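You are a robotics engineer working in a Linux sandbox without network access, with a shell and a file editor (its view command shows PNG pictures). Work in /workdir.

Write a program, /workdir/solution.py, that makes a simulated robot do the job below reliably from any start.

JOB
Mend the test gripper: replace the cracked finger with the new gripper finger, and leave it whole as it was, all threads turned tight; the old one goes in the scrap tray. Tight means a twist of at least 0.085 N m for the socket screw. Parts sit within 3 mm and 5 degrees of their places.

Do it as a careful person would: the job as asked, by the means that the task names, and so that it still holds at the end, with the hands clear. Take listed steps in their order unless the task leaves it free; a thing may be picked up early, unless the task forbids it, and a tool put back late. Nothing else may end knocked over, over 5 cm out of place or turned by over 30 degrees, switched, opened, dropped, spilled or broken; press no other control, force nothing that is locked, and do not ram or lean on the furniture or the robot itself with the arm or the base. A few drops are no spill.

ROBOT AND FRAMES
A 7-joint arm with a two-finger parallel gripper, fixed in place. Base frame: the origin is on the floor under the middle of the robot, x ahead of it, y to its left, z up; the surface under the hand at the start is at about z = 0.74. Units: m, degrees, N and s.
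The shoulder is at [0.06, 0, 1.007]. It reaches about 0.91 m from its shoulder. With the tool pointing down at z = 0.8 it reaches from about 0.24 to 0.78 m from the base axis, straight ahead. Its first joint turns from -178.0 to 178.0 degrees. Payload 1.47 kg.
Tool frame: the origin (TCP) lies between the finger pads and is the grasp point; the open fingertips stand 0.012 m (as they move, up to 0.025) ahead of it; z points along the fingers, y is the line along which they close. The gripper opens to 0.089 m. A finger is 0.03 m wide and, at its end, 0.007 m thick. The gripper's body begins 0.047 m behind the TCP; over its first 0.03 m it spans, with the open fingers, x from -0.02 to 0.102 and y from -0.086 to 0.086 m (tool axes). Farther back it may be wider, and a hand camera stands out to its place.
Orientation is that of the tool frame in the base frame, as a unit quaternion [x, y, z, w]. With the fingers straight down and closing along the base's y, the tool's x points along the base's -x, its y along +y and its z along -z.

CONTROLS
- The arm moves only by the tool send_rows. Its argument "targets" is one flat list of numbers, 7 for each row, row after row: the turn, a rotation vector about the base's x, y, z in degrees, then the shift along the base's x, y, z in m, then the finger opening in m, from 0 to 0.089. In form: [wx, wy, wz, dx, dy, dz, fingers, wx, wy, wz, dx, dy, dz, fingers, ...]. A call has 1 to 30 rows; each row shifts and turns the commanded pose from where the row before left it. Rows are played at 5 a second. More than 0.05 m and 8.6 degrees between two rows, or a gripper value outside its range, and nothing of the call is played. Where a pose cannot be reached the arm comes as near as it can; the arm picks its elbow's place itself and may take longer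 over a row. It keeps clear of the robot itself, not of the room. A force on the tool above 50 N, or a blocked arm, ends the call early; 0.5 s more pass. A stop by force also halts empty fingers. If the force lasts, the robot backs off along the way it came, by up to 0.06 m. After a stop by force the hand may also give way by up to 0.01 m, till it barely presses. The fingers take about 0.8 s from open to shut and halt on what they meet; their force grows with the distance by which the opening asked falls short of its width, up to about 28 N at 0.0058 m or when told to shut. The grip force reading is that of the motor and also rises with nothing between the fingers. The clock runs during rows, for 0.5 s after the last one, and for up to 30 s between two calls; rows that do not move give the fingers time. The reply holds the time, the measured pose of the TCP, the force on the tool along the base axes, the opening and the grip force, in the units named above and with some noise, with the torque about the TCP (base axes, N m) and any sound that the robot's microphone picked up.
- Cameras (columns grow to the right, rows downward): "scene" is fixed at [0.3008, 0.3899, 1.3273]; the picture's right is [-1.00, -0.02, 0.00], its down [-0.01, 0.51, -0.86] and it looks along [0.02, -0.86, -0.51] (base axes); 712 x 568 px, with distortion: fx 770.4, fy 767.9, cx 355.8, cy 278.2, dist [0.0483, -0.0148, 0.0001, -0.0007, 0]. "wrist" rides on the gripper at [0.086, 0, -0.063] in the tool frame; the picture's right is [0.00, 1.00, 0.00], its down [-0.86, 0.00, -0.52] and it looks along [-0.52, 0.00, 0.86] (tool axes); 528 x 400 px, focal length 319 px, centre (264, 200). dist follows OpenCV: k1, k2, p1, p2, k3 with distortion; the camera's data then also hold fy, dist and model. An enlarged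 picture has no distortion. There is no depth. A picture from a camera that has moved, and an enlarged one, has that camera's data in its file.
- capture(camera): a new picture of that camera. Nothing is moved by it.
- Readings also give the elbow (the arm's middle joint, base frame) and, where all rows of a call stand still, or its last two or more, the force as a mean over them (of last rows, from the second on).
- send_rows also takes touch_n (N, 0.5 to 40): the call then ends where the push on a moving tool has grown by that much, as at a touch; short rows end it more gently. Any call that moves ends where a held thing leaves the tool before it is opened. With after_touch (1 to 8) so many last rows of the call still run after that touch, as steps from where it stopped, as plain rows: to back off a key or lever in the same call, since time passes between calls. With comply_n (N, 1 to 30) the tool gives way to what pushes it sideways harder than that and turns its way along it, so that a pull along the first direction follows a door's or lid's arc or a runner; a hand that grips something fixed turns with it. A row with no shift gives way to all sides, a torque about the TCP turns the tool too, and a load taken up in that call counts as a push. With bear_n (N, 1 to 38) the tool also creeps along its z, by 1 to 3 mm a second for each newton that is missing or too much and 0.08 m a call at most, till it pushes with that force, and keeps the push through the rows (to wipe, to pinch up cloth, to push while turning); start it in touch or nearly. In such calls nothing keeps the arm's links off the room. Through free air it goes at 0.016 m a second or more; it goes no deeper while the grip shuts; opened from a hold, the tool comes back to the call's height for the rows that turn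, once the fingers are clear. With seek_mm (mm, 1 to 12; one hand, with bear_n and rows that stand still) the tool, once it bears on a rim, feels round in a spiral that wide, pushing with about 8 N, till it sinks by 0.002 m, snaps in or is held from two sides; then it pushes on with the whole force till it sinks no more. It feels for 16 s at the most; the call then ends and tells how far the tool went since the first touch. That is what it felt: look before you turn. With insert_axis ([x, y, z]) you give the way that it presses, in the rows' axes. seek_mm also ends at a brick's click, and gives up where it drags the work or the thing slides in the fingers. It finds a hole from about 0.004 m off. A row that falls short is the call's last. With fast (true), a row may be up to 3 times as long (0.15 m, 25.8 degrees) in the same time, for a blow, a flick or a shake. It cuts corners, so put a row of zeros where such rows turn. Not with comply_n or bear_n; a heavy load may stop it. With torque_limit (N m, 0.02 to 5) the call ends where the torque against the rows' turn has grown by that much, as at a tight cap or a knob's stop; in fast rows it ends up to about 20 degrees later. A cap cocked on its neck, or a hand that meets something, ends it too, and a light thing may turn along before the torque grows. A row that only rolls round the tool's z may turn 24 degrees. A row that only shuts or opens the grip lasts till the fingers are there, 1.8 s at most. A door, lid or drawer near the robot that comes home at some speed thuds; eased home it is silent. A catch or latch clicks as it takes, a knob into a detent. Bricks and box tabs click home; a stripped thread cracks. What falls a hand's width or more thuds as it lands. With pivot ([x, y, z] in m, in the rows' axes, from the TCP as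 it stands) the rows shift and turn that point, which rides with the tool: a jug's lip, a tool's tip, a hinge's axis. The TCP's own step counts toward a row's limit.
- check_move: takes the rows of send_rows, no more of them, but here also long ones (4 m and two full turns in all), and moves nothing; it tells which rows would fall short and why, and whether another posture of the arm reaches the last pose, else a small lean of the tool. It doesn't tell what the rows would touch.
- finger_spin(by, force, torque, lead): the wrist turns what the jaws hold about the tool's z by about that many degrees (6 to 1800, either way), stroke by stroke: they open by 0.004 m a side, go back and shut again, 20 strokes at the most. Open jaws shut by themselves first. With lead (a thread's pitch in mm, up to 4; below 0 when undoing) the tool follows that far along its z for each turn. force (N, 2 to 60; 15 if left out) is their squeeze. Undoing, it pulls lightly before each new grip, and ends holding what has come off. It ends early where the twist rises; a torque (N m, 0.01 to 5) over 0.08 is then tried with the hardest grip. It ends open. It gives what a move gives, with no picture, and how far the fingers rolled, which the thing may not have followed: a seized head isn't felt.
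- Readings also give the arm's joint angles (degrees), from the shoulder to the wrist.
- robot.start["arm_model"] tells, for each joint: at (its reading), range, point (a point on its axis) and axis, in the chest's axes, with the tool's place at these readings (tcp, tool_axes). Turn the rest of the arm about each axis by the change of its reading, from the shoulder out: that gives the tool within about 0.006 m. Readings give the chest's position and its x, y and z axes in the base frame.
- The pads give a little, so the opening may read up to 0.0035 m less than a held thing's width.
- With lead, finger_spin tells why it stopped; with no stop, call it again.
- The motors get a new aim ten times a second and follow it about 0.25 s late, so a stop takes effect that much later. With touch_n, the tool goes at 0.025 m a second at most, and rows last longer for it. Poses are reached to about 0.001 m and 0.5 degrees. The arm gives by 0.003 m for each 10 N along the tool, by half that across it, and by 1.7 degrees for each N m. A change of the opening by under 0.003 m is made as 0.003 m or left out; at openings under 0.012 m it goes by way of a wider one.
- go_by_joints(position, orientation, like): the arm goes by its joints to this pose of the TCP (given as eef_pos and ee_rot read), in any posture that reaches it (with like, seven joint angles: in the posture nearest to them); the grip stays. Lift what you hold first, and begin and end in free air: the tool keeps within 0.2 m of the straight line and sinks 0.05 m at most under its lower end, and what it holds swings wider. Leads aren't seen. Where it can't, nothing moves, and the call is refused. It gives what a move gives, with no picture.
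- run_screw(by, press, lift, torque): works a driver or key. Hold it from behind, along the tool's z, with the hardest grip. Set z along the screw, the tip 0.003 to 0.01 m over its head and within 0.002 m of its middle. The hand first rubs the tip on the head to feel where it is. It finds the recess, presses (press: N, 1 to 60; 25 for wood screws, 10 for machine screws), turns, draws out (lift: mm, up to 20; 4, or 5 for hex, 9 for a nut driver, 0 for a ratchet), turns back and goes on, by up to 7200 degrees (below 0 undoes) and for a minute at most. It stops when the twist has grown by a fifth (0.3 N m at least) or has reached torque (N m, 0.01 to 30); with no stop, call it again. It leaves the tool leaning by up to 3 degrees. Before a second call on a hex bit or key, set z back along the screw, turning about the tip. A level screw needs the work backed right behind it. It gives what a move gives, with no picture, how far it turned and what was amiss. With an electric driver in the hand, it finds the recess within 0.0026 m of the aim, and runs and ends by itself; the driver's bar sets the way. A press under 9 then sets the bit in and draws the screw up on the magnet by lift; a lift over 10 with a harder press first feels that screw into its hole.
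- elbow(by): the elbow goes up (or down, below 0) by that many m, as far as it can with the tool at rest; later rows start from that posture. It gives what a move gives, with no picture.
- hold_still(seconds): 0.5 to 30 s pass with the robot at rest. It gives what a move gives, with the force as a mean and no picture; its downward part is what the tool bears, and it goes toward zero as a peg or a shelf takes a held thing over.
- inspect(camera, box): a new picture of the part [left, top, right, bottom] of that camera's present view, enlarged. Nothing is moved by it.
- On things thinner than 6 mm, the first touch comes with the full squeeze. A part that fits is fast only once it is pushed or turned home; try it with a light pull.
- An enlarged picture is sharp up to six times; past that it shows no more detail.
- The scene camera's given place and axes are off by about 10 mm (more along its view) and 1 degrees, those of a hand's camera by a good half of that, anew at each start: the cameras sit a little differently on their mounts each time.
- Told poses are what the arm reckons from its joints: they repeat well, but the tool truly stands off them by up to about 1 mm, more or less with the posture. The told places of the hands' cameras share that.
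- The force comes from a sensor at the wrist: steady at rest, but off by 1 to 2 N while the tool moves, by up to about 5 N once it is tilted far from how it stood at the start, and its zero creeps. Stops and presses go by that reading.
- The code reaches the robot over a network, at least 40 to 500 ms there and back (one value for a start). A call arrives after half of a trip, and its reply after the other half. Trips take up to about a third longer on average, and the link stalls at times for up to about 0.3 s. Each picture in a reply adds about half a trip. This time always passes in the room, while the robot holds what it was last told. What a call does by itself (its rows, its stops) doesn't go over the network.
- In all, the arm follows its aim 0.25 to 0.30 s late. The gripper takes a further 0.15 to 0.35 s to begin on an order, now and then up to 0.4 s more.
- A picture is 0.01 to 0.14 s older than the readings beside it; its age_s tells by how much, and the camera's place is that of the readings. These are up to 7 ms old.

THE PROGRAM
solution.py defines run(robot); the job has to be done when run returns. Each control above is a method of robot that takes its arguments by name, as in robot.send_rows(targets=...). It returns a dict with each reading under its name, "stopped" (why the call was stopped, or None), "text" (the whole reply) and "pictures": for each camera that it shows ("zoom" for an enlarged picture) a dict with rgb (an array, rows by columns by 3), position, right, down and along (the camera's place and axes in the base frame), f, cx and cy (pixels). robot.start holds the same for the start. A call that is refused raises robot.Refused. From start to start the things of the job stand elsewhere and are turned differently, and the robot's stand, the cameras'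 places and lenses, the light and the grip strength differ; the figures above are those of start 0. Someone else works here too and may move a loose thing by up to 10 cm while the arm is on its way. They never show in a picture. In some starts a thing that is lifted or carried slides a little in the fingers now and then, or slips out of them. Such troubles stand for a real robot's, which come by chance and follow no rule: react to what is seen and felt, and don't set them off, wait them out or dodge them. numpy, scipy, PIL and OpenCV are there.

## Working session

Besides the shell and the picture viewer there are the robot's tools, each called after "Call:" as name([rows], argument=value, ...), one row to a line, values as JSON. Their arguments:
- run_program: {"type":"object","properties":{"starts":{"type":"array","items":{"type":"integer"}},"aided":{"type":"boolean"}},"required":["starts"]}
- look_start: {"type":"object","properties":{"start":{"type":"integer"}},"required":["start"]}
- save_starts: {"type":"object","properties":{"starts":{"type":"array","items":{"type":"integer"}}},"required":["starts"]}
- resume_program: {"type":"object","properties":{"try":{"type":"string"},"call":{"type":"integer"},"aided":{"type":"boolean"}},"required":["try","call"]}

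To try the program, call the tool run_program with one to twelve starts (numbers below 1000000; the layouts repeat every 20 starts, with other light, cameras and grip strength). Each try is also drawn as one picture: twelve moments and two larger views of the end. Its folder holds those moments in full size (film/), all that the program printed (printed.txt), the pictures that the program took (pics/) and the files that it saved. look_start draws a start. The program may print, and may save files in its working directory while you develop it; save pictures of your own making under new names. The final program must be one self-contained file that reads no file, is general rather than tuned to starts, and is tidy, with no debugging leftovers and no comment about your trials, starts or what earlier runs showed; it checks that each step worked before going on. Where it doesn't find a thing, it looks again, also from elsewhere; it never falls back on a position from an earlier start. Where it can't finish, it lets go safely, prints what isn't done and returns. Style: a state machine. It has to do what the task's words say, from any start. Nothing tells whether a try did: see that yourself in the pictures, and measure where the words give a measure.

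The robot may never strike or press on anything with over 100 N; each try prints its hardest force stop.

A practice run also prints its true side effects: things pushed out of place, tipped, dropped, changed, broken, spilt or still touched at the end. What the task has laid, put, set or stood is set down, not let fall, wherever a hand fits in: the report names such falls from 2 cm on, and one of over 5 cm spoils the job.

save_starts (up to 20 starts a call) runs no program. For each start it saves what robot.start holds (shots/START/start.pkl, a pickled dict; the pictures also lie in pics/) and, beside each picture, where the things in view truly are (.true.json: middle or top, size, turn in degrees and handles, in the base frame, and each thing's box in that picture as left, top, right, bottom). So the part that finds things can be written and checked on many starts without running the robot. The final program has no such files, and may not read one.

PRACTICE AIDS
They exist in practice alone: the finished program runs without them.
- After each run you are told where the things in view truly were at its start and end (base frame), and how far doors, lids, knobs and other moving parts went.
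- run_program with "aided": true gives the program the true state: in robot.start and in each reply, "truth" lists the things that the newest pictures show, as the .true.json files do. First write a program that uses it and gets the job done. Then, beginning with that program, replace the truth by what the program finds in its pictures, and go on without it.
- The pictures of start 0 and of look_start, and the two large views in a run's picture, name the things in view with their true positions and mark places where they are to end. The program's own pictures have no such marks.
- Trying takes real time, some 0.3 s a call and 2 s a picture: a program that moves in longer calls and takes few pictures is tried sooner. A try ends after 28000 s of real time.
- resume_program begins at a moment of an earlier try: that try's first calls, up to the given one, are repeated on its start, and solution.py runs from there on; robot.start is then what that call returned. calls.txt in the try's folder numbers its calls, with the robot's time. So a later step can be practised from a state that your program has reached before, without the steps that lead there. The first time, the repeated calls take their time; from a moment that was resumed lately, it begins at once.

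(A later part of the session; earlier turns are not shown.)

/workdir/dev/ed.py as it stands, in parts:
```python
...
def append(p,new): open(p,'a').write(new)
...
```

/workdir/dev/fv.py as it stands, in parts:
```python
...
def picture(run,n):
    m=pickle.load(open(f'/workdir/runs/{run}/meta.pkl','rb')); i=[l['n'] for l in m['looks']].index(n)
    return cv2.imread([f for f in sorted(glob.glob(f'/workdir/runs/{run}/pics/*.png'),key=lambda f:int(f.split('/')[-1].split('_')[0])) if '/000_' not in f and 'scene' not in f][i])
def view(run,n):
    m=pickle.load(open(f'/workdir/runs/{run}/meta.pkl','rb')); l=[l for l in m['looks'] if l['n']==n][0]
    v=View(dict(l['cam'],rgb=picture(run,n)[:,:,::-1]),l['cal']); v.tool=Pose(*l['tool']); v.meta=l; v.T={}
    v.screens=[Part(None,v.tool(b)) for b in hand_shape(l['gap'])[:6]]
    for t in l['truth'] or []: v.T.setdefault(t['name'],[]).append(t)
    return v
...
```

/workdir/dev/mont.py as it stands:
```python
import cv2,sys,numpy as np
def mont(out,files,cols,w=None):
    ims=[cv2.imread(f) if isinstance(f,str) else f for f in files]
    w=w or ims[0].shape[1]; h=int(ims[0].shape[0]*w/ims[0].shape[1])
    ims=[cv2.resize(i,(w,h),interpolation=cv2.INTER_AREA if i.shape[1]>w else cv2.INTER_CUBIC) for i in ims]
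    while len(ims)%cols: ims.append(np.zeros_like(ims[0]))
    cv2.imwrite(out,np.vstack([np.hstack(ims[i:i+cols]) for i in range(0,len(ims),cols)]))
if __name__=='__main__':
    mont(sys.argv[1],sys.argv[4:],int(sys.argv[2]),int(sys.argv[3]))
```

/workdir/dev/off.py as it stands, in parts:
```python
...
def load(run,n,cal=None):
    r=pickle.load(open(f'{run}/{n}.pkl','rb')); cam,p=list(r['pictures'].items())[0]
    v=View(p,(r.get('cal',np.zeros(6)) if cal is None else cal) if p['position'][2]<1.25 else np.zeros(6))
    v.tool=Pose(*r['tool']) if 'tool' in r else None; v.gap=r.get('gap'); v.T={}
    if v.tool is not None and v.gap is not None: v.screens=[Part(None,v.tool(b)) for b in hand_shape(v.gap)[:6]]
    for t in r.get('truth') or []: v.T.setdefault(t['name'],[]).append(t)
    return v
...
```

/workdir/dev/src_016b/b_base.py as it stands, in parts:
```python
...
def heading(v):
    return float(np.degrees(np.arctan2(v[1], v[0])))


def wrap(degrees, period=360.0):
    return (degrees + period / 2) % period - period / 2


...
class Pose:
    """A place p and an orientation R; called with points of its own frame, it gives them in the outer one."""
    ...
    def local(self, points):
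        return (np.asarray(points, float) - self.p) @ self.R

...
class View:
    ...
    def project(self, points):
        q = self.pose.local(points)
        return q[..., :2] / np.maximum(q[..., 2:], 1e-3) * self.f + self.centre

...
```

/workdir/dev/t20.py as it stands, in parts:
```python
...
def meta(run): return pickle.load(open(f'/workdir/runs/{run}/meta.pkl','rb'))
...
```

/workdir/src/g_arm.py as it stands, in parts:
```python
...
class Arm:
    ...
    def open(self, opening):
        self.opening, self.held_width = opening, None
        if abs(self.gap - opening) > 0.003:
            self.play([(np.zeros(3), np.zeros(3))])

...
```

```bash
cd /workdir; awk '/FIT_NEW/{f=1} f' runs/018_start41/notes.txt | grep -v "stroke\|swing\|see_standing" | cut -c1-160 | sed -n '1,14p;30,90p'
```

```text
[252 t421] FIT_NEW
[253 t421] !! Dropped it slipped out of the fingers q0.92 s0.95
[253 t421] CHECK_THING
[258 t430]    spot the new finger [-75.0, -122.4, 9.0] y-98 n1
[262 t438]    locate the new finger mid [-73.5, -120.5, 6.8] true [-73.3, -120.6, 10.0] tilt 0 up [0.0, -0.02, 1.0] y-97.4 q0.93
[262 t438]    new_place bench
[262 t438] CHECK_THING
[266 t444]    locate the front screw mid [-80.4, -143.9, 10.6] true [-80.4, -144.5, 10.0] tilt 0 up [0.0, -0.02, 1.0] y-97.4 q0.89
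[266 t444]    screw_place new finger
[266 t444] CHECK_THING
[270 t450]    locate the rear screw mid [-80.5, -170.5, 7.1] true [-80.6, -170.5, 11.0] tilt 15 up [0.0, -0.02, 1.0] y-97.4 q0.68
[270 t450]    screw_place new finger
[270 t450] TAKE_NEW
[277 t462]    confirm the new finger [-80.7, -156.9, 0.0] y-97.7 q0.89
[322 t530]    take the hex key hold [-16.6, -0.0, 90.8] [9.9, 0.0] pitch 13 true centre [-7.5, -0.1, 40.6]
[323 t531] TIGHTEN
[326 t533]    fit_held [-15.7, -0.8, 91.1] was [-16.6, -0.0, 90.8] lean [9.3, -0.0] q0.97 true centre [-6.9, -0.3, 40.9]
[328 t538]    gauge_key [-15.8, -0.8, 91.2]
[330 t539]    aim [-12.7, 0.0, 48.7] q0.87
[374 t619]    do_up T-0.02
[375 t620] TIGHTEN
[377 t622]    aim [13.2, -0.1, 48.6] q0.86
[385 t633] !! Trouble the key did not go into the rear screw q0.86 s0.92
[385 t633] TIGHTEN
[388 t635]    fit_held [-12.9, 0.6, 106.8] was [0.1, -0.0, 92.5] lean [7.5, -0.0] q0.98 true centre [-6.0, 0.0, 56.3]
[390 t640]    gauge_key [-12.4, 0.6, 106.0]
[392 t642]    aim [12.7, -0.3, 48.6] q0.93
[400 t655]    heard: thud
[405 t664] !! Trouble the fingers did not get hold of the hex key q0.47 s0.92
[405 t664] CHECK_THING
[409 t671] !! Trouble the hex key is not where it seemed to be q0.30 s0.92
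[409 t671] CHECK_THING
[413 t689]    spot the hex key [14.3, 130.6, 126.0] y28 n150
[417 t704] !! Trouble the hex key is not where it seemed to be q0.37 s0.81
[417 t704] CHECK_THING
[421 t736]    spot the hex key [-48.9, 140.1, 118.0] y32 n150
[425 t751] !! Trouble the hex key is not where it seemed to be q0.40 s0.75
[425 t751] CHECK_THING
[429 t782]    spot the hex key [16.0, 137.2, 110.0] y26 n150
[433 t798] !! Trouble the hex key is not where it seemed to be q0.37 s0.73
[433 t798] CHECK_THING
[437 t830]    spot the hex key [-41.5, 135.9, 126.0] y26 n150
[441 t846] !! Trouble the hex key is not where it seemed to be q0.45 s0.73
[441 t846] CHECK_THING
[445 t877]    spot the hex key [-56.4, 150.1, 94.0] y42 n150
[449 t892] !! Trouble the hex key is not where it seemed to be q0.48 s0.67
[449 t892] CHECK_THING
[453 t922]    spot the hex key [7.7, 137.3, 14.0] y-58 n95
[458 t939]    locate the hex key mid [-28.7, 113.8, 17.9] true [-28.0, 113.2, 18.0] tilt 81 up [-0.62, -0.77, 0.14] y-48.9 q0.94
[458 t939]    key_place astray
[458 t939] FETCH_STRAY
[464 t981] !! Trouble the fingers did not get hold of the hex key q0.94 s0.67
[464 t981] CHECK_THING
[470 t990]    locate the hex key mid [-29.8, 114.4, 16.8] true [-29.0, 114.2, 18.0] tilt 81 up [-0.55, -0.82, 0.14] y-50.6 q0.92
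[470 t990]    key_place astray
[470 t990] FETCH_STRAY
[477 t1032] !! Trouble the fingers did not get hold of the hex key q0.92 s0.67
[477 t1032] CHECK_THING
[483 t1042]    locate the hex key mid [-30.8, 115.7, 16.8] true [-30.0, 115.2, 18.0] tilt 81 up [-0.56, -0.82, 0.15] y-52.4 q0.95
[483 t1042]    key_place astray
[483 t1042] FETCH_STRAY
[488 t1080]    take the hex key hold [-49.3, 0.0, 25.9] [56.6, -0.0] pitch 0 true centre [1.2, -0.1, 16.8]
[493 t1090]    lay [-170.0, 151.0, 8.0] y-180
[493 t1090] CHECK_THING
[498 t1098]    locate the hex key mid [-168.4, 105.1, 7.4] true [-168.1, 104.9, 8.0] tilt 90 up [0.0, -1.0, 0.0] y-169.5 q0.95
[498 t1098]    key_place astray
[498 t1098] FETCH_STRAY
[507 t1110]    take the hex key hold [34.1, -0.0, 51.0] [-46.7, 0.0] pitch 35 true centre [-7.9, -0.2, 20.3]
[508 t1112] STOW_KEY
[510 t1124] !! Trouble stopped in row 19: the arm was blocked (hand on something outside); the commanded pose is now the measured one q0.95 s0.67
[510 t1124] STOW_KEY
[511 t1126] !! Trouble stopped in row 4: the arm was blocked; the commanded pose is now the measured one q0.95 s0.67
[511 t1126] STOW_KEY
[512 t1127] !! Trouble stopped in row 4: the arm was blocked (hand on something outside); the commanded pose is now the measured one q0.95 s0.67
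[512 t1127] STOW_KEY
```

```bash
cd /workdir; python3 dev/fv.py 018_start19 2 600 306 308 018_start15:249 018_start15:251
```

```text
Traceback (most recent call last):
  File "/workdir/dev/fv.py", line 17, in <module>
    n=int(a); im=cv2.resize(picture(run,n),None,fx=2,fy=2,interpolation=cv2.INTER_CUBIC)
                            ~~~~~~~^^^^^^^
  File "/workdir/dev/fv.py", line 4, in picture
    m=pickle.load(open(f'/workdir/runs/{run}/meta.pkl','rb')); i=[l['n'] for l in m['looks']].index(n)
                                                                 ~~~~~~~~~~~~~~~~~~~~~~~~~~~~~~~~~~^^^
ValueError: 306 is not in list
```

View /workdir/dev/m.png

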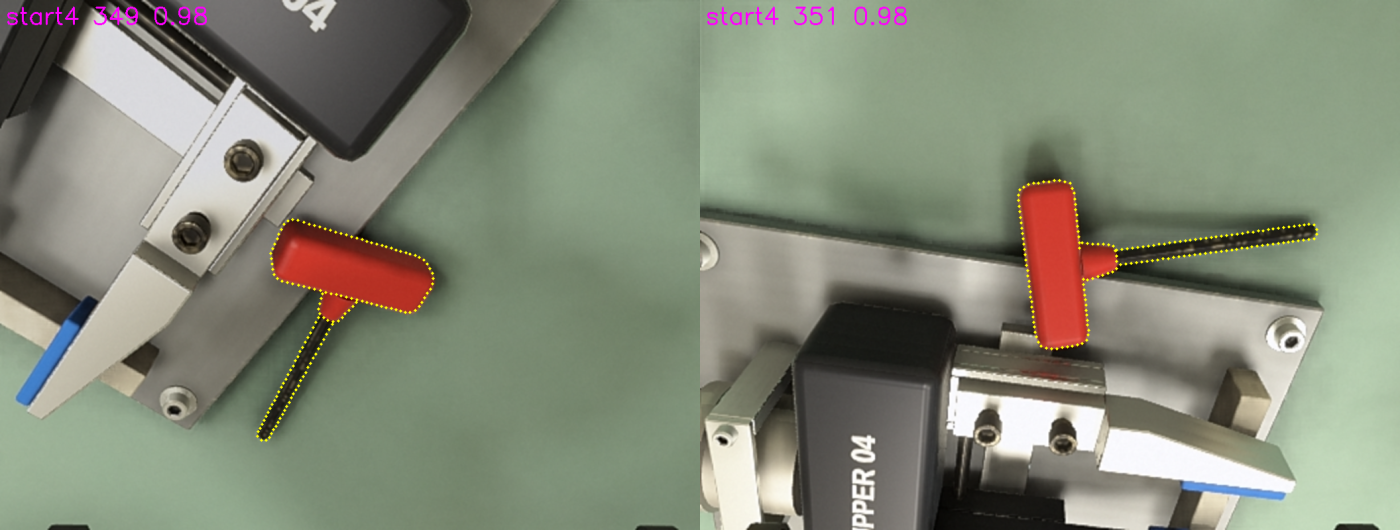

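```bash
cd /workdir; python3 - <<'P'
import pickle
for r,a,b in(('018_start19',300,310),('018_start15',244,253),('018_start41',396,416)):
    print(r,[(l['n'],l['tag'][:5]) for l in pickle.load(open(f'runs/{r}/meta.pkl','rb'))['looks'] if a<=l['n']<=b])
P
W=140 python3 dev/lg.py 018_start41 376 406 hex | sed 's/inse=.*\] torq/torq/' | cut -c1-210; W=140 python3 dev/lg.py 018_start41 506 512 hex q| cut -c1-330
```

```text
018_start19 [(301, 'check'), (303, 'check'), (305, 'check'), (308, 'check')]
018_start15 [(249, 'check'), (251, 'check')]
018_start41 [(401, 'tight'), (407, 'check'), (409, 'check'), (411, 'check'), (413, 'check'), (415, 'check')]
376 tighten t622.0 r4  p[214.0, 637.6, 891.4] y41 F[-0.5, -3.6, -0.8] T[-0.18, -0.1, -0.01] g16.0 |hex k [213, 635, 835] y-49 t4 
378 tighten t622.9 r1  p[214.2, 637.7, 889.5] y41 F[-0.5, -5.4, 0.7] T[-0.39, -0.01, -0.02] g16.0 |hex k [213, 635, 833] y-49 t4 
379 tighten t623.9 r1  p[214.1, 638.3, 889.4] y41 F[-0.4, -5.9, 0.7] T[-0.43, -0.06, -0.01] g16.4 |hex k [213, 635, 833] y-49 t4 
380 tighten t624.7 r1  p[212.4, 642.7, 890.8] y41 F[-2.2, -1.2, -0.4] T[0.13, 0.1, -0.03] g16.0 |hex k [210, 641, 835] y-49 t4 
381 tighten t626.3 r1  p[214.3, 639.6, 890.2] y41 F[-1.3, -1.7, -0.6] T[-0.05, 0.01, -0.02] g16.0 |hex k [211, 637, 834] y-49 t5 
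382 tighten t628.0 r1  p[214.6, 638.6, 890.0] y41 F[-0.9, -0.5, -0.4] T[0.02, -0.07, -0.02] g16.0 |hex k [212, 637, 834] y-49 t4 
383 tighten t629.4 r4 bear=4 inse=[0, 0, -1] p[215.0, 638.3, 884.9] y41 F[-1.6, -2.7, 3.9] T[-0.09, 0.06, -0.01] g16.0 |hex k [212, 636, 829] y-49 t5 
384 tighten t632.0 r10 bear=4 torq=0.12 p[214.1, 638.9, 884.9] y-34 F[-0.7, -0.8, 3.6] T[0.1, -0.05, -0.01] g16.0 |hex k [211, 641, 829] y-124 t5 
385 tighten t632.8 r1  p[214.3, 637.3, 893.4] y-34 F[-0.9, -0.7, -0.7] T[0.15, 0.02, -0.01] g16.0 |hex k [211, 640, 838] y-124 t5 
386 tighten t635.1 r8  p[315.9, 605.9, 901.3] y-32 F[-0.4, -0.3, -0.8] T[0.05, -0.07, -0.02] g16.0 |hex k [311, 609, 846] y-122 t7 
389 tighten t637.5 r8  p[213.4, 626.5, 907.2] y-32 F[-0.6, -0.5, -0.8] T[0.08, -0.11, -0.01] g16.0 |hex k [214, 626, 852] y-122 t0 
390 tighten t640.2 r12 touc=3 p[213.5, 626.8, 884.7] y-32 F[-0.4, -0.7, -0.2] T[0.08, -0.08, -0.01] g16.0 |hex k [214, 626, 829] y-122 t0 stopped in row 11: the force on the tool changed by as much as was asked
391 tighten t641.8 r4  p[212.4, 640.0, 906.3] y-32 F[-0.5, -0.8, -0.9] T[0.12, -0.09, -0.01] g16.0 |hex k [213, 639, 851] y-122 t0 
393 tighten t642.7 r1  p[214.0, 639.5, 903.1] y-32 F[-0.1, -0.5, -1.0] T[0.07, -0.03, -0.01] g16.0 |hex k [215, 639, 847] y-122 t0 
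394 tighten t643.5 r1  p[213.8, 639.4, 903.3] y-32 F[-0.1, -0.6, -0.8] T[0.09, -0.03, -0.01] g16.0 |hex k [215, 639, 848] y-122 t0 
395 tighten t644.9 r4 bear=4 inse=[0, 0, -1] p[213.0, 639.4, 894.7] y-32 F[-0.1, -0.4, -0.7] T[0.11, -0.04, -0.01] g16.0 |hex k [214, 639, 839] y-122 t0 
396 tighten t647.5 r10 bear=4 torq=0.12 p[212.4, 638.5, 891.5] y43 F[0.5, -1.1, 3.2] T[0.09, -0.13, -0.02] g16.0 |hex k [214, 639, 836] y-47 t0 
397 tighten t649.4 r6 bear=4 torq=0.12 p[212.7, 636.6, 891.4] y83 F[0.5, -0.2, 3.3] T[0.24, -0.17, -0.03] g16.0 |hex k [213, 638, 836] y-7 t0 
398 tighten t651.4 r1  p[213.1, 636.8, 889.0] y83 F[-0.4, -0.9, -0.3] T[0.16, -0.06, -0.03] g88.9 |hex k [194, 630, 832] y-17 t26 
399 tighten t652.4 r2  p[214.9, 638.3, 907.7] y82 F[-0.3, -0.6, -0.5] T[0.09, -0.06, -0.02] g88.9 |hex k [70, 628, 790] y-11 t107 
400 tighten t654.6 r8  p[214.3, 638.1, 907.5] y-97 F[-0.2, -0.6, -0.8] T[0.1, -0.04, -0.02] g88.9 |hex k [101, 597, 758] y24 t81 heard: thud
402 tighten t658.4 r8  p[214.3, 638.6, 907.6] y94 F[-0.2, -1.0, -0.7] T[0.15, -0.04, -0.02] g88.9 |hex k [101, 597, 758] y24 t81 
403 tighten t660.4 r7  p[219.2, 611.0, 873.9] y94 F[-0.5, -0.6, -0.4] T[0.15, -0.06, -0.04] g88.9 |hex k [101, 597, 758] y24 t81 
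404 tighten t662.2 r1  p[219.6, 610.0, 874.1] y94 F[-0.2, -0.7, -0.6] T[0.17, -0.02, -0.03] g0.0 |hex k [101, 597, 758] y24 t81 
405 tighten t664.0 r1  p[219.5, 610.5, 874.1] y94 F[-0.7, -0.9, -0.4] T[0.19, -0.08, -0.06] g88.9 |hex k [101, 597, 758] y24 t81 
406 check_thing t666.4 r9  p[226.7, 604.1, 1004.1] y135 F[-0.4, -0.8, -0.5] T[0.13, -0.08, -0.02] g88.9 |hex k [101, 597, 758] y24 t81 
506 fetch_stray t1109.0 r6 touc=4 p[116.3, 457.3, 769.2] y-170 F[-0.3, -1.3, 0.2] T[0.17, -0.08, -0.07] g12.1 |hex k [110, 457, 748] y-169 t90 q[67.9, 29.8, 2.6, 113.7, 33.2, 60.6, -142.9] 
507 fetch_stray t1110.2 r1  p[116.1, 457.3, 769.2] y-170 F[-0.5, -1.2, 0.5] T[0.15, -0.11, -0.06] g4.7 |hex k [111, 456, 748] y-93 t90 q[67.9, 29.8, 2.6, 113.7, 33.2, 60.6, -142.9] 
508 fetch_stray t1111.7 r4 touc=9 p[115.7, 457.1, 784.5] y-170 F[-0.3, -1.3, -0.6] T[0.16, -0.04, -0.08] g4.7 |hex k [110, 456, 763] y-97 t90 q[67.6, 27.9, 2.7, 113.8, 32.6, 62.1, -141.9] 
509 stow_key t1118.8 r30  p[300.9, 593.9, 844.1] y28 F[0.1, -0.7, -0.3] T[0.11, -0.01, -0.03] g4.7 |hex k [294, 590, 824] y29 t55 q[88.4, 44.4, -29.4, 78.7, 22.5, 63.0, 27.3] 
510 stow_key t1123.9 r19  p[346.0, 666.3, 864.8] y-33 F[-0.6, -2.4, -0.1] T[0.26, -0.08, -0.21] g4.7 |hex k [329, 679, 857] y-36 t9 q[57.2, 62.7, -10.3, 49.4, 61.0, 79.1, 68.5] the wrist leant on something, up to 67 N hardest press of base, trunk or arm so far: 59 N stops so far: 1 stopped in row 19: the arm was blo
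511 stow_key t1125.5 r5  p[353.6, 661.4, 858.4] y-34 F[-0.2, -2.1, 0.0] T[0.23, -0.04, -0.16] g4.7 |hex k [337, 674, 851] y-36 t8 q[55.8, 64.0, -9.6, 48.4, 61.5, 79.9, 68.1] the wrist leant on something, up to 17 N hardest press of base, trunk or arm so far: 59 N stops so far: 2 stopped in row 4: the arm was bloc
512 stow_key t1127.0 r4  p[350.0, 666.8, 863.4] y-33 F[-0.4, -1.8, 0.1] T[0.18, -0.08, -0.15] g4.7 |hex k [333, 680, 857] y-36 t6 q[55.2, 65.1, -8.4, 46.5, 62.2, 80.5, 68.1] the wrist leant on something, up to 56 N hardest press of base, trunk or arm so far: 59 N stops so far: 3 stopped in row 4: the arm was bloc
```

```bash
cd /workdir; ls runs/018_start41/film; python3 - <<'P'
import json,numpy as np
from scipy.spatial.transform import Rotation as R
for l in open('runs/018_start41/log.jsonl'):
    e=json.loads(l)
    if e['n'] in(509,510,519,525):
        r=e['reply']; M=R.from_quat(r['ee_rot']).as_matrix(); print(e['n'],e['tag'],r['eef_pos'],M[:,2].round(2),(r['eef_pos']-0.269*M[:,2]).round(3),r['elbow']); print(r['text'][-520:])
P
```

```text
00_0s.png
01_32s.png
02_88s.png
03_130s.png
04_185s.png
05_256s.png
06_401s.png
07_552s.png
08_686s.png
09_827s.png
10_1025s.png
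11_1154s.png
509 stow_key [0.3009, 0.5939, 0.8441] [ 0. -0. -1.] [0.301 0.595 1.113] [0.0932, 0.2371, 1.1841]
t: 1118.8
eef_pos: [0.3009, 0.5939, 0.8441]
ee_rot: [0.969, 0.246, 0.0, 0.002]
ft_force: [0.1, -0.7, -0.3]
wrist_torque: [0.11, -0.01, -0.03]
finger_gap: 0.0047
grip_force: 26.8
joint angles: [88.4, 44.4, -29.4, 78.7, 22.5, 63.0, 27.3]
elbow: [0.0932, 0.2371, 1.1841]
joints allow a turn about the tool's z of: [160.0, -220.0]
chest position: [-0.0002, -0.0, 1.0069]
chest axes: [[1.0, 0.0, 0.0], [0.0, 1.0, 0.0], [0.0, 0.0, 1.0]]
510 stow_key [0.346, 0.6663, 0.8648] [-0.61  0.47 -0.64] [0.51  0.54  1.037] [0.2221, 0.234, 1.0962]
, -0.21]
finger_gap: 0.0047
grip_force: 26.4
joint angles: [57.2, 62.7, -10.3, 49.4, 61.0, 79.1, 68.5]
elbow: [0.2221, 0.234, 1.0962]
joints allow a turn about the tool's z of: [100.0, -250.0]
the wrist leant on something, up to 67 N
chest position: [-0.0001, -0.0, 1.0069]
chest axes: [[1.0, 0.0, -0.0001], [0.0, 1.0, 0.0], [0.0001, 0.0, 1.0]]
hardest press of base, trunk or arm so far: 59 N
stops so far: 1
stopped in row 19: the arm was blocked (hand on something outside); the commanded pose is now the measured one
519 stow_key [0.3411, 0.6726, 0.8664] [-0.67  0.49 -0.56] [0.521 0.542 1.017] [0.2369, 0.2309, 1.069]
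gap: 0.0047
grip_force: 26.4
joint angles: [53.2, 67.8, -3.7, 42.5, 60.3, 81.7, 69.0]
elbow: [0.2369, 0.2309, 1.069]
joints allow a turn about the tool's z of: [100.0, -250.0]
the wrist leant on something, up to 54 N
chest position: [-0.0012, -0.0008, 1.0071]
chest axes: [[1.0, -0.0001, 0.0014], [0.0001, 1.0, 0.0008], [-0.0014, -0.0008, 1.0]]
hardest press of base, trunk or arm so far: 76 N
stops so far: 10
stopped in row 5: the arm was blocked (hand on something outside); the commanded pose is now the measured one
525 clear_hand [0.2138, 0.5468, 1.0201] [ 0.  0. -1.] [0.213 0.547 1.289] [0.0759, 0.1421, 1.2679]
t: 1154.2
eef_pos: [0.2138, 0.5468, 1.0201]
ee_rot: [0.705, 0.71, 0.001, 0.001]
ft_force: [-0.3, -1.1, 0.4]
wrist_torque: [0.17, -0.06, -0.02]
finger_gap: 0.0121
grip_force: 0.1
joint angles: [90.7, 19.0, -20.2, 85.1, 6.5, 77.1, -20.3]
elbow: [0.0759, 0.1421, 1.2679]
joints allow a turn about the tool's z of: [210.0, -160.0]
chest position: [0.0002, 0.0001, 1.0068]
chest axes: [[1.0, 0.0, 0.0], [0.0, 1.0, 0.0], [0.0, 0.0, 1.0]]
hardest press of base, trunk or arm so far: 76 N
stops so far: 10
```

View /workdir/runs/018_start41/film.png

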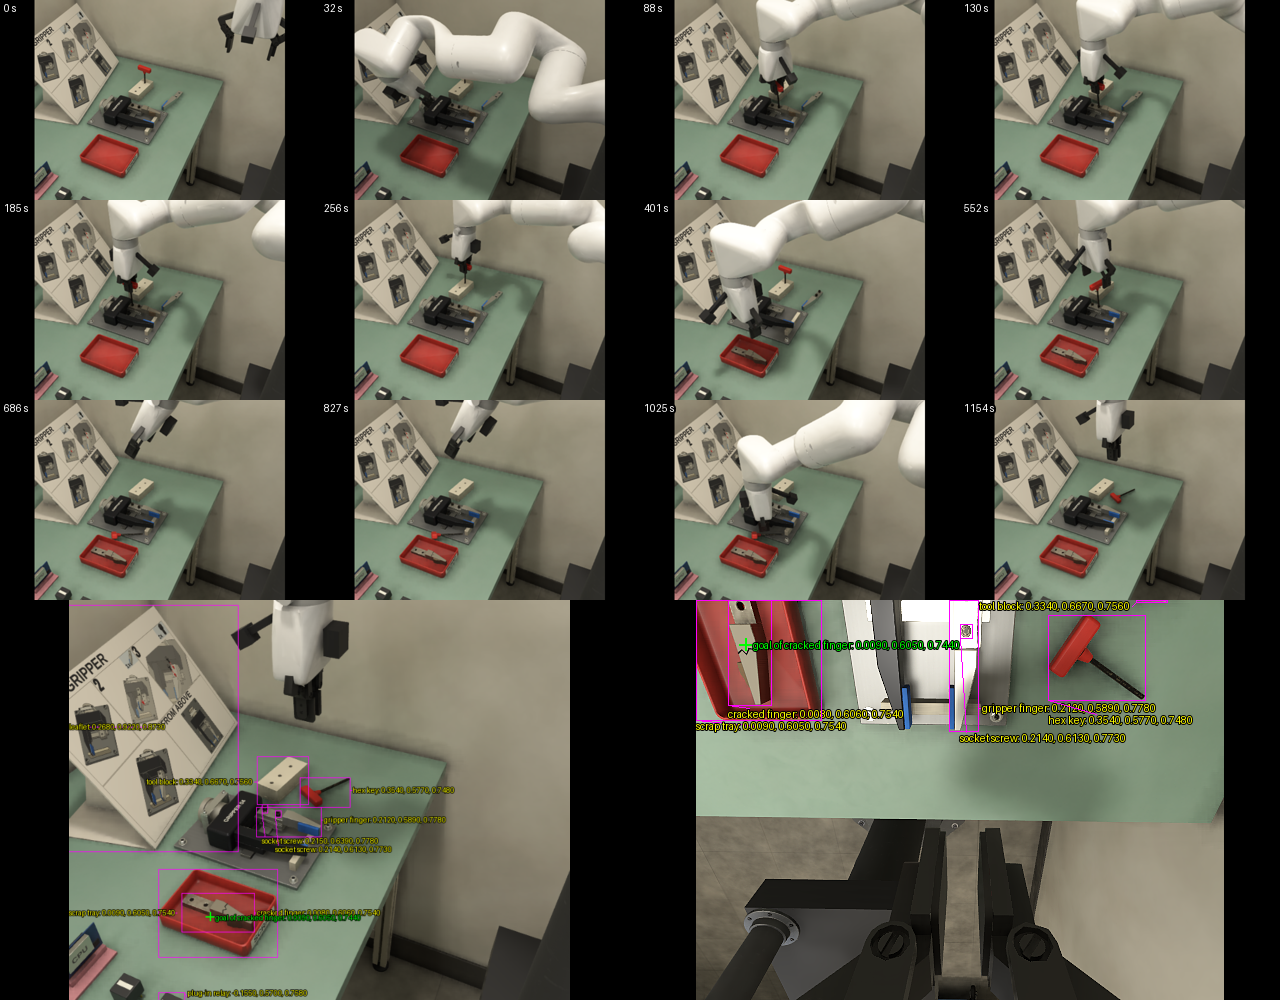

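```bash
cd /workdir; python3 dev/fv.py 018_start19 2 620 305 308 018_start15:249 018_start15:251; W=60 python3 dev/lg.py 018_start41 462 463 | cut -c1-150;  W=60 python3 dev/lg.py 018_start41 475 476 | cut -c1-150; grep -h see_standing runs/01[78]*/notes.txt | sed 's/.* q\(0\.[0-9]\).*/\1/' | sort | uniq -c
```

```text
462 fetch_stray t977.4 r6 touc=4 p[95.7, 601.9, 777.6] y125 F[0.3, -1.2, 0.1] T[0.19, 0.03, -0.03] g19.5 
463 fetch_stray t978.8 r1  p[95.7, 602.1, 777.9] y125 F[0.4, -1.1, 0.4] T[0.22, 0.03, -0.03] g13.7 
475 fetch_stray t1028.5 r5 touc=4 p[95.9, 600.9, 777.8] y-56 F[0.0, -1.0, 0.3] T[0.16, 0.0, -0.01] g19.5 
476 fetch_stray t1029.9 r1  p[95.8, 600.9, 777.6] y-56 F[-0.1, -0.8, 0.1] T[0.13, -0.01, -0.01] g13.7 
      1 0.4
      9 0.6
     29 0.7
    195 0.8
    272 0.9
      1 [296 t510]    see_standing_key lean [0.7, 1.8] s0.97 q1.00 true tilt 2
      1 [299 t510]    see_standing_key lean [1.3, 2.1] s0.97 q1.00 true tilt 3
      1 [304 t514]    see_standing_key lean [3.1, -0.1] s0.96 q1.00 true tilt 4
      1 [306 t543]    see_standing_key lean [1.8, -0.4] s0.99 q1.00 true tilt 2
      1 [307 t607]    see_standing_key lean [0.2, -1.8] s0.87 q1.00 true tilt 2
      1 [308 t541]    see_standing_key lean [-0.5, 0.4] s0.96 q1.00 true tilt 0
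      1 [312 t532]    see_standing_key lean [-0.5, 0.1] s0.86 q1.00 true tilt 0
      1 [313 t519]    see_standing_key lean [-0.9, -3.1] s0.92 q1.00 true tilt 3
      1 [323 t550]    see_standing_key lean [-2.6, 2.3] s0.97 q1.00 true tilt 4
      1 [325 t558]    see_standing_key lean [0.1, 0.3] s0.89 q1.00 true tilt 0
      1 [325 t576]    see_standing_key lean [0.4, 0.2] s0.44 q1.00 true tilt 0
      1 [328 t643]    see_standing_key lean [0.4, -0.1] s0.87 q1.00 true tilt 0
      1 [33 t54]    see_standing_key lean [-0.2, -2.0] s0.95 q1.00 true tilt 2
      1 [34 t56]    see_standing_key lean [-0.9, 1.3] s0.98 q1.00 true tilt 2
      1 [34 t58]    see_standing_key lean [-2.1, 0.1] s0.97 q1.00 true tilt 2
      1 [34 t59]    see_standing_key lean [-2.2, 0.1] s0.97 q1.00 true tilt 2
      1 [34 t60]    see_standing_key lean [-1.1, -1.5] s0.86 q1.00 true tilt 2
      1 [344 t601]    see_standing_key lean [0.3, -0.4] s0.96 q1.00 true tilt 0
      1 [346 t589]    see_standing_key lean [-0.8, 0.1] s0.89 q1.00 true tilt 0
      1 [351 t588]    see_standing_key lean [0.1, 0.2] s0.93 q1.00 true tilt 0
      1 [363 t613]    see_standing_key lean [-0.0, 0.4] s0.97 q1.00 true tilt 0
      1 [369 t718]    see_standing_key lean [0.1, -0.4] s0.45 q1.00 true tilt 0
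      1 [382 t631]    see_standing_key lean [-0.2, 0.3] s0.98 q1.00 true tilt 0
      1 [40 t69]    see_standing_key lean [-1.6, -0.6] s0.90 q1.00 true tilt 2
      1 [44 t71]    see_standing_key lean [-1.3, -1.1] s0.98 q1.00 true tilt 2
      1 [51 t102]    see_standing_key lean [-0.1, -2.0] s0.87 q1.00 true tilt 2
      1 [51 t89]    see_standing_key lean [-1.5, -1.0] s0.96 q1.00 true tilt 2
      1 [52 t100]    see_standing_key lean [-0.6, -1.7] s0.86 q1.00 true tilt 2
      1 [52 t90]    see_standing_key lean [-1.8, -0.8] s0.99 q1.00 true tilt 2
      1 [52 t99]    see_standing_key lean [-0.9, -1.7] s0.86 q1.00 true tilt 2
      1 [53 t81]    see_standing_key lean [-0.0, 0.1] s0.93 q1.00 true tilt 0
      1 [53 t85]    see_standing_key lean [-0.2, 0.5] s0.98 q1.00 true tilt 0
      1 [55 t98]    see_standing_key lean [0.1, -0.1] s0.97 q1.00 true tilt 0
      1 [64 t98]    see_standing_key lean [0.2, 0.1] s0.98 q1.00 true tilt 0
      1 [64 t99]    see_standing_key lean [-1.5, -0.3] s0.97 q1.00 true tilt 1
      1 [71 t118]    see_standing_key lean [0.2, 0.2] s0.99 q1.00 true tilt 0
      1 [73 t108]    see_standing_key lean [-0.3, 0.0] s0.86 q1.00 true tilt 0
```

View /workdir/dev/m.png

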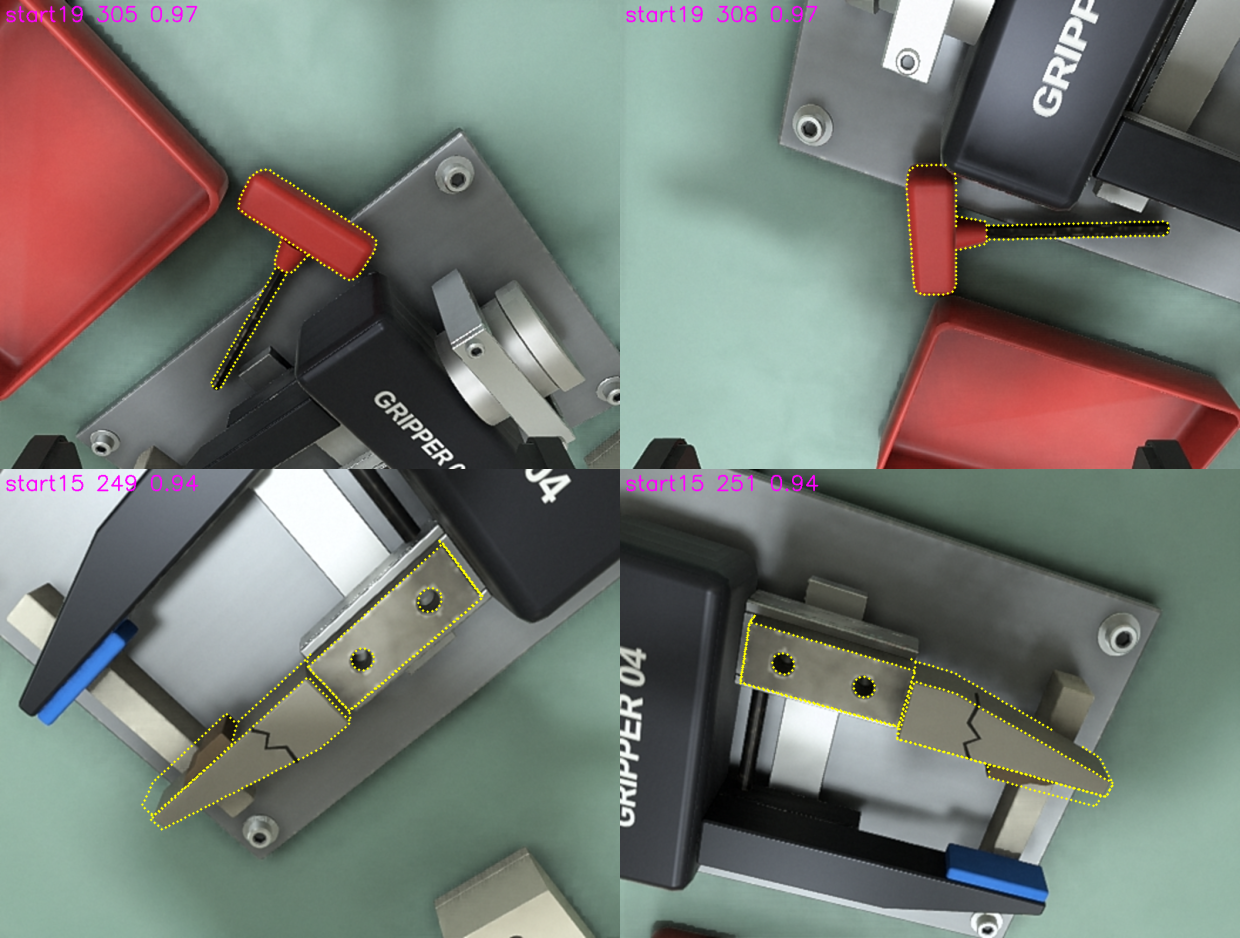

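```bash
cd /workdir; cat > /tmp/w.py <<'P'
__name__='x'
exec(open('/workdir/dev/fv.py').read())
ims=[]
for run,n in(('018_start15',249),('018_start15',251)):
    v=view(run,n); F=Pose(*v.meta['frame']); S=5
    im=cv2.resize(picture(run,n),None,fx=S,fy=S,interpolation=cv2.INTER_CUBIC)
    P=lambda p:tuple(int(round((c+.5)*S-.5)) for c in v.project(F(*p)))
    for s in(1,-1):
        for a,b in(((-0.025,s*0.0133,0.036),(0.029,s*0.0133,0.036)),((-0.025,s*0.0133,0.036),(-0.025,s*0.0103,0.036)),((-0.025,s*0.0133,0.036),(-0.025,s*0.0133,0.028))):
            cv2.line(im,P(a),P(b),(0,255,255),1)
    for u in(-0.025,-0.027): cv2.line(im,P((u,-0.01,0.038)),P((u,0.01,0.038)),(255,0,255),1)
    for u in(-0.056,-0.060): cv2.line(im,P((u,0.01,0.047)),P((u,0.016,0.047)),(255,0,255),1)
    x,y=P((-0.03,0,0.036)); ims.append(im[y-330:y+330,x-380:x+380])
cv2.imwrite('/workdir/dev/m.png',np.hstack(ims))
P
python3 /tmp/w.py
```

```text
(no output)
```

View /workdir/dev/m.png

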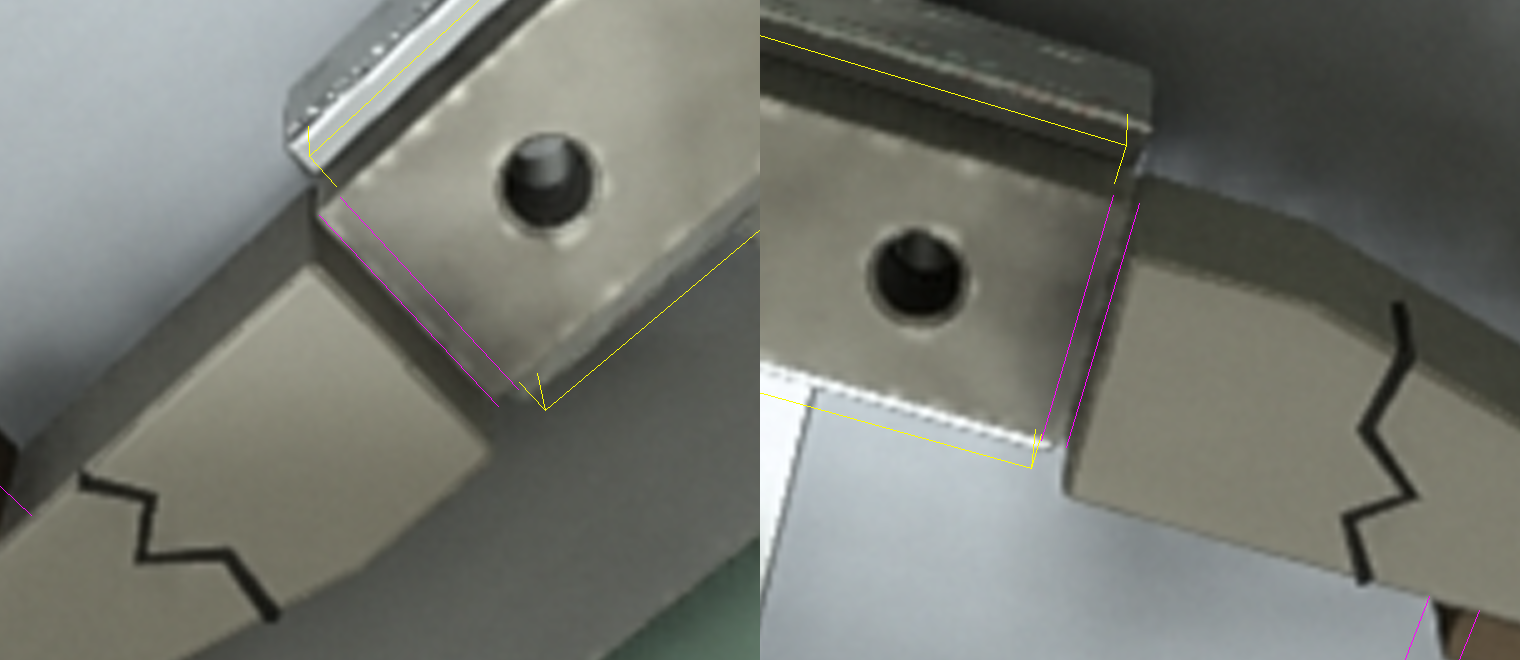

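```bash
cd /workdir; cat > /tmp/g.py <<'P'
exec(open('/workdir/dev/off.py').read())
for run in sorted(glob.glob('/workdir/runs/01[78]*')):
    L=[json.loads(l) for l in open(run+'/log.jsonl')]
    m=pickle.load(open(run+'/meta.pkl','rb')); F=Pose(*[l['frame'] for l in m['looks'] if l['frame']][-1])
    for i,e in enumerate(L):
        t=e['args'].get('targets'); r=e['reply']
        if t and len(t)==7 and t[6]==0 and not any(t[:6]) and (e['tag']=='take_old' or e['tag']=='fetch_stray' and '018_start15' in run and r['finger_gap']>0.01):
            R=Rotation.from_quat(r['ee_rot']).as_matrix(); dT=np.array(r['wrist_torque'])-L[i-1]['reply']['wrist_torque']; dF=np.array(r['ft_force'])-L[i-1]['reply']['ft_force']
            print(run[-11:],e['n'],np.round(F.local(r['eef_pos']+R[:,2]*0.025)*1000,1),'y%.0f p%.0f'%(wrap(heading(R[:,0])-F.yaw),np.degrees(np.arccos(-R[2,2]))),'gap',round(r['finger_gap']*1000,1),'T',np.round(dT@F.R,2),'F',np.round(dF@F.R,1))
P
python3 /tmp/g.py
```

```text
/017_start1 236 [-40.9  -0.1  31.6] y-0 p0 gap 20.0 T [0.02 0.02 0.  ] F [-0.1 -0.   0.2]
017_start15 252 [-41.2   0.4  32.2] y-0 p0 gap 20.1 T [-0.05 -0.05 -0.02] F [-0.4  0.4  1.4]
017_start17 241 [-41.5   0.3  32.3] y0 p0 gap 20.0 T [-0.05 -0.03 -0.02] F [-0.6  0.5  1.4]
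017_start19 240 [-41.4  -0.6  32.7] y0 p0 gap 19.9 T [-0.02 -0.01 -0.03] F [-0.1 -0.6  0.1]
/017_start2 253 [-41.2   0.8  32.7] y0 p0 gap 20.0 T [ 0.09 -0.02  0.02] F [-0.7  1.1  0.3]
017_start26 272 [-41.1  -0.5  32.3] y-0 p0 gap 20.2 T [-0.01 -0.01  0.  ] F [-0.1 -0.1  0.1]
/017_start4 247 [-41.3  -0.3  32.3] y-0 p0 gap 20.0 T [0.02 0.01 0.  ] F [ 0.   0.  -0.2]
/017_start5 245 [-41.3   0.1  31.7] y0 p0 gap 19.9 T [-0.05  0.02  0.  ] F [-0.1  0.4  0.4]
/017_start6 254 [-41.4  -0.4  32.5] y-0 p0 gap 20.1 T [-0.08  0.04  0.  ] F [ 0.4 -0.   0.4]
/017_start9 236 [-41.7  -0.2  31.6] y0 p0 gap 19.8 T [0.   0.04 0.  ] F [0.1 0.3 0.1]
018_start15 244 [-41.2   0.5  31.4] y-0 p0 gap 25.1 T [-0.25 -0.01 -0.19] F [ 0.   0.8 -0.1]
018_start15 257 [-40.6   0.2  31.1] y0 p0 gap 26.4 T [-0.07 -0.08 -0.02] F [-0.  -0.7  0. ]
018_start15 273 [-40.9   0.2  30.7] y0 p0 gap 26.7 T [ 0.65 -0.    0.21] F [ 0.1 -1.3 -0.2]
018_start15 285 [-9.5  0.4 31. ] y180 p0 gap 26.4 T [-0.33 -0.08 -0.31] F [ 0.4  0.2 -0.2]
018_start15 296 [12.6 -0.1 34.9] y0 p15 gap 26.4 T [-0.52 -0.   -0.38] F [ 0.4  0.3 -0.8]
018_start15 307 [-9.3  0.4 30.9] y-0 p0 gap 26.7 T [-0.26 -0.73 -0.22] F [ 0.3 -0.  -0.2]
018_start15 319 [-9.4  0.3 34.5] y0 p15 gap 26.7 T [0.49 0.02 0.38] F [-0.4  0.1  1. ]
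018_start15 331 [-40.9   0.3  31.2] y-0 p0 gap 25.7 T [-0.3   0.02 -0.22] F [-0.  -0.3 -0.1]
018_start15 343 [-9.9  0.1 31.1] y180 p0 gap 25.7 T [0.67 0.06 0.14] F [ 0.1 -1.6 -1.1]
018_start15 356 [-40.9   0.4  30.4] y-180 p0 gap 27.3 T [-0.24 -0.01 -0.23] F [0.1 0.4 0.1]
018_start15 369 [-40.4   0.3  34.6] y-0 p15 gap 20.1 T [-0.01  0.05 -0.02] F [0.  0.  0.8]
018_start15 385 [ 16.5 -78.6   2.9] y-179 p0 gap 20.1 T [0.06 0.02 0.01] F [ 0.1 -0.3  0. ]
018_start17 239 [-41.1   0.2  32.2] y-0 p0 gap 20.0 T [ 0.04 -0.    0.  ] F [-0.1 -0.9  0.1]
/018_start2 309 [-41.    0.7  31.4] y0 p0 gap 20.0 T [-0.02 -0.02  0.01] F [-0.2  0.2  0.1]
018_start26 244 [-41.2  -0.4  32.3] y-0 p0 gap 20.2 T [-0.06 -0.01 -0.06] F [ 0.2 -1.9  0.6]
/018_start4 267 [-41.   -0.3  32.2] y0 p0 gap 20.0 T [-0.02 -0.05 -0.05] F [-0.3 -0.8  0.3]
018_start41 228 [-40.8  -0.2  32.5] y0 p0 gap 19.9 T [0.   0.01 0.  ] F [ 0.1 -0.2  0.2]
018_start42 252 [-40.7   0.3  32. ] y0 p0 gap 19.9 T [ 0.02 -0.01 -0.01] F [ 0.1 -0.2  0.1]
018_start43 254 [-40.7   0.7  31.4] y-0 p0 gap 19.8 T [ 0.05 -0.01  0.03] F [0.  2.1 0.4]
018_start44 238 [-41.    0.4  31.3] y0 p0 gap 20.0 T [ 0.04 -0.04  0.02] F [-0.5  1.8  0.5]
/018_start5 338 [-40.9   0.1  31.5] y0 p0 gap 19.9 T [0.   0.03 0.  ] F [-0.1  0.6  0.2]
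/018_start9 234 [-41.4   0.1  31.9] y-0 p0 gap 19.8 T [-0.   -0.01  0.  ] F [0.1 0.4 0.1]
```

```bash
cd /workdir; awk '/take the rear screw/{f=1} f' runs/018_start5/notes.txt | cut -c1-150 | awk '/TAKE_OLD/{exit} {if($3=="probe") printf "%s ",$4; else print}' | head -50; echo; awk '/take the rear screw/{f=1} f' runs/018_start2/notes.txt | cut -c1-150 | awk '/TAKE_OLD/{exit} {if($3=="probe") printf "%s ",$4; else print}' | head -40; for s in 26 15; do grep -A6 "Dropped" runs/018_start$s/notes.txt | cut -c1-140; done
```

```text
[254 t412]    take the rear screw hold [2.2, 0.0, 36.9] [-0.1, -0.0] pitch 0 true centre [2.3, -1.3, 25.8]
[255 t414] INSERT_SCREW
[257 t418]    confirm the new finger [-129.3, -230.3, 0.0] y-119.4 q0.96
[258 t418]    fit_held [1.8, -0.0, 36.9] was [2.2, 0.0, 36.9] lean [2.4, -0.0] q0.86 true centre [1.2, 0.6, 25.9]
10.5 11.1 13.5 14.7 15.8 18.9 22.1 [272 t439] !! Trouble the rear screw did not go into the new finger q0.86 s0.96
[272 t439] INSERT_SCREW
[274 t440]    confirm the new finger [-129.7, -230.2, 0.0] y-119.4 q0.96
[275 t440]    fit_held [1.9, 0.6, 37.1] was [1.8, -0.0, 36.9] lean [2.3, -0.0] q0.80 true centre [1.8, 1.0, 25.6]
12.7 13.3 14.9 15.8 17.0 18.6 19.6 [289 t461] !! Trouble the rear screw did not go into the new finger q0.80 s0.96
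[289 t461] INSERT_SCREW
[291 t463]    confirm the new finger [-129.7, -230.4, 0.0] y-119.5 q0.95
[292 t463]    fit_held [2.1, 0.5, 37.3] was [1.9, 0.0, 37.1] lean [2.4, -0.0] q0.80 true centre [2.2, 0.4, 26.2]
11.5 12.9 15.8 18.7 13.7 17.7 18.0 [306 t484] !! Trouble the rear screw did not go into the new finger q0.80 s0.96
[306 t484] INSERT_SCREW
[308 t485]    confirm the new finger [-129.7, -230.3, 0.0] y-119.5 q0.95
[309 t485]    fit_held [1.9, 0.1, 37.4] was [2.1, 0.0, 37.3] lean [2.2, -0.0] q0.89 true centre [1.8, -0.3, 25.8]
10.3 11.0 11.9 12.1 14.8 -13.9 [322 t504]    confirm the new finger [-129.7, -230.3, 0.0] y-119.5 q0.90
[324 t508] CHECK_THING
[329 t516]    locate the rear screw mid [-137.2, -240.6, 10.4] true [-136.9, -239.8, 10.0] tilt 0 up [-0.0, 0.0, 1.0] y-119.5 q0.86
[329 t516]    screw_place new finger

[226 t432]    take the rear screw hold [2.0, 0.0, 37.6] [-0.1, -0.0] pitch 0 true centre [2.9, -0.3, 26.1]
[227 t433] INSERT_SCREW
[229 t437]    confirm the new finger [-142.5, -147.7, 0.0] y-90.3 q0.91
[230 t437]    fit_held [-4.3, -0.3, 37.6] was [2.0, 0.0, 37.6] lean [-1.9, 0.0] q0.85 true centre [2.0, -0.3, 26.9]
[233 t444] !! Dropped it slipped out of the fingers q0.85 s0.86
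[233 t444] EMPTY_HAND
[240 t465] CHECK_THING
[247 t478] !! Trouble the rear screw is not to be seen q0.85 s0.20
[247 t478] CHECK_THING
[251 t490] !! Trouble the rear screw is not where it seemed to be q0.40 s0.20
[251 t490] CHECK_THING
[256 t498] !! Trouble the rear screw is not to be seen q0.40 s0.26
[256 t498] CHECK_THING
[260 t510] !! Trouble the rear screw is not where it seemed to be q0.39 s0.26
[260 t510] CHECK_THING
[266 t521]    spot the rear screw [-167.3, 96.8, 6.0] y29 n72
[271 t535]    locate the rear screw mid [-166.8, 98.8, 4.0] true [-166.4, 99.3, 4.0] tilt 80 up [0.09, 0.99, 0.13] y-8.8 q0.86
[271 t535]    screw_place astray
[271 t535] FETCH_STRAY
[279 t557]    take the rear screw hold [-5.5, -0.0, 39.5] [-17.1, 0.0] pitch 65 true centre [-8.1, 0.2, 30.5]
[280 t559] INSERT_SCREW
[283 t568]    confirm the new finger [-141.8, -148.2, 0.0] y-90.1 q0.94
-13.0 [291 t578]    confirm the new finger [-141.8, -148.2, 0.0] y-90.1 q0.91
[293 t582] CHECK_THING
[298 t591]    locate the rear screw mid [-141.3, -162.1, 9.9] true [-140.9, -161.7, 10.0] tilt 0 up [-0.0, -0.0, 1.0] y-0.1 q0.94
[298 t591]    screw_place new finger
[308 t533] !! Dropped it slipped out of the fingers q0.99 s0.90
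[308 t533] CHECK_THING
[313 t542]    spot the hex key [21.9, -157.1, 94.0] y-5 n150
[318 t554]    locate the hex key mid [21.5, -156.6, 56.6] true [19.2, -155.9, 57.0] tilt 0 up [0.01, -0.01, 1.0] y-3.7 q0.95
[318 t554]    key_place block
[318 t554] TAKE_KEY
[322 t572]    measure_screws [[-0.1, 0.2, 3.9], [-0.1, 0.3, 4.0]]  yaw 44.92
[39 t71] !! Dropped it slipped out of the fingers q0.92 s0.99
[39 t71] CHECK_THING
[44 t80]    spot the new finger [-150.8, -152.3, 9.0] y-53 n1
[49 t90]    locate the new finger mid [-152.3, -148.8, 9.6] true [-152.6, -148.1, 10.0] tilt 0 up [0.0, -0.0, 1.0] y-51.8 q0.94
[49 t90]    new_place bench
[49 t90] TAKE_KEY
[51 t95]    confirm the key's block [-46.2, -172.6, 0.0] y-93.8 q0.75
--
[560 t1035] !! Dropped it slipped out of the fingers q0.88 s0.98
[560 t1035] CHECK_THING
[565 t1044]    spot the hex key [-32.2, -55.8, 22.0] y91 n99
[569 t1055]    locate the hex key mid [-75.5, -54.9, 13.6] true [-76.5, -54.4, 14.0] tilt 90 up [0.29, 0.96, 0.02] y89.9 q0.90
[569 t1055]    key_place astray
[569 t1055] FETCH_STRAY
[576 t1074]    take the hex key hold [32.3, -0.0, 53.3] [-46.2, 0.0] pitch 35 true centre [-8.4, -0.1, 23.0]
```

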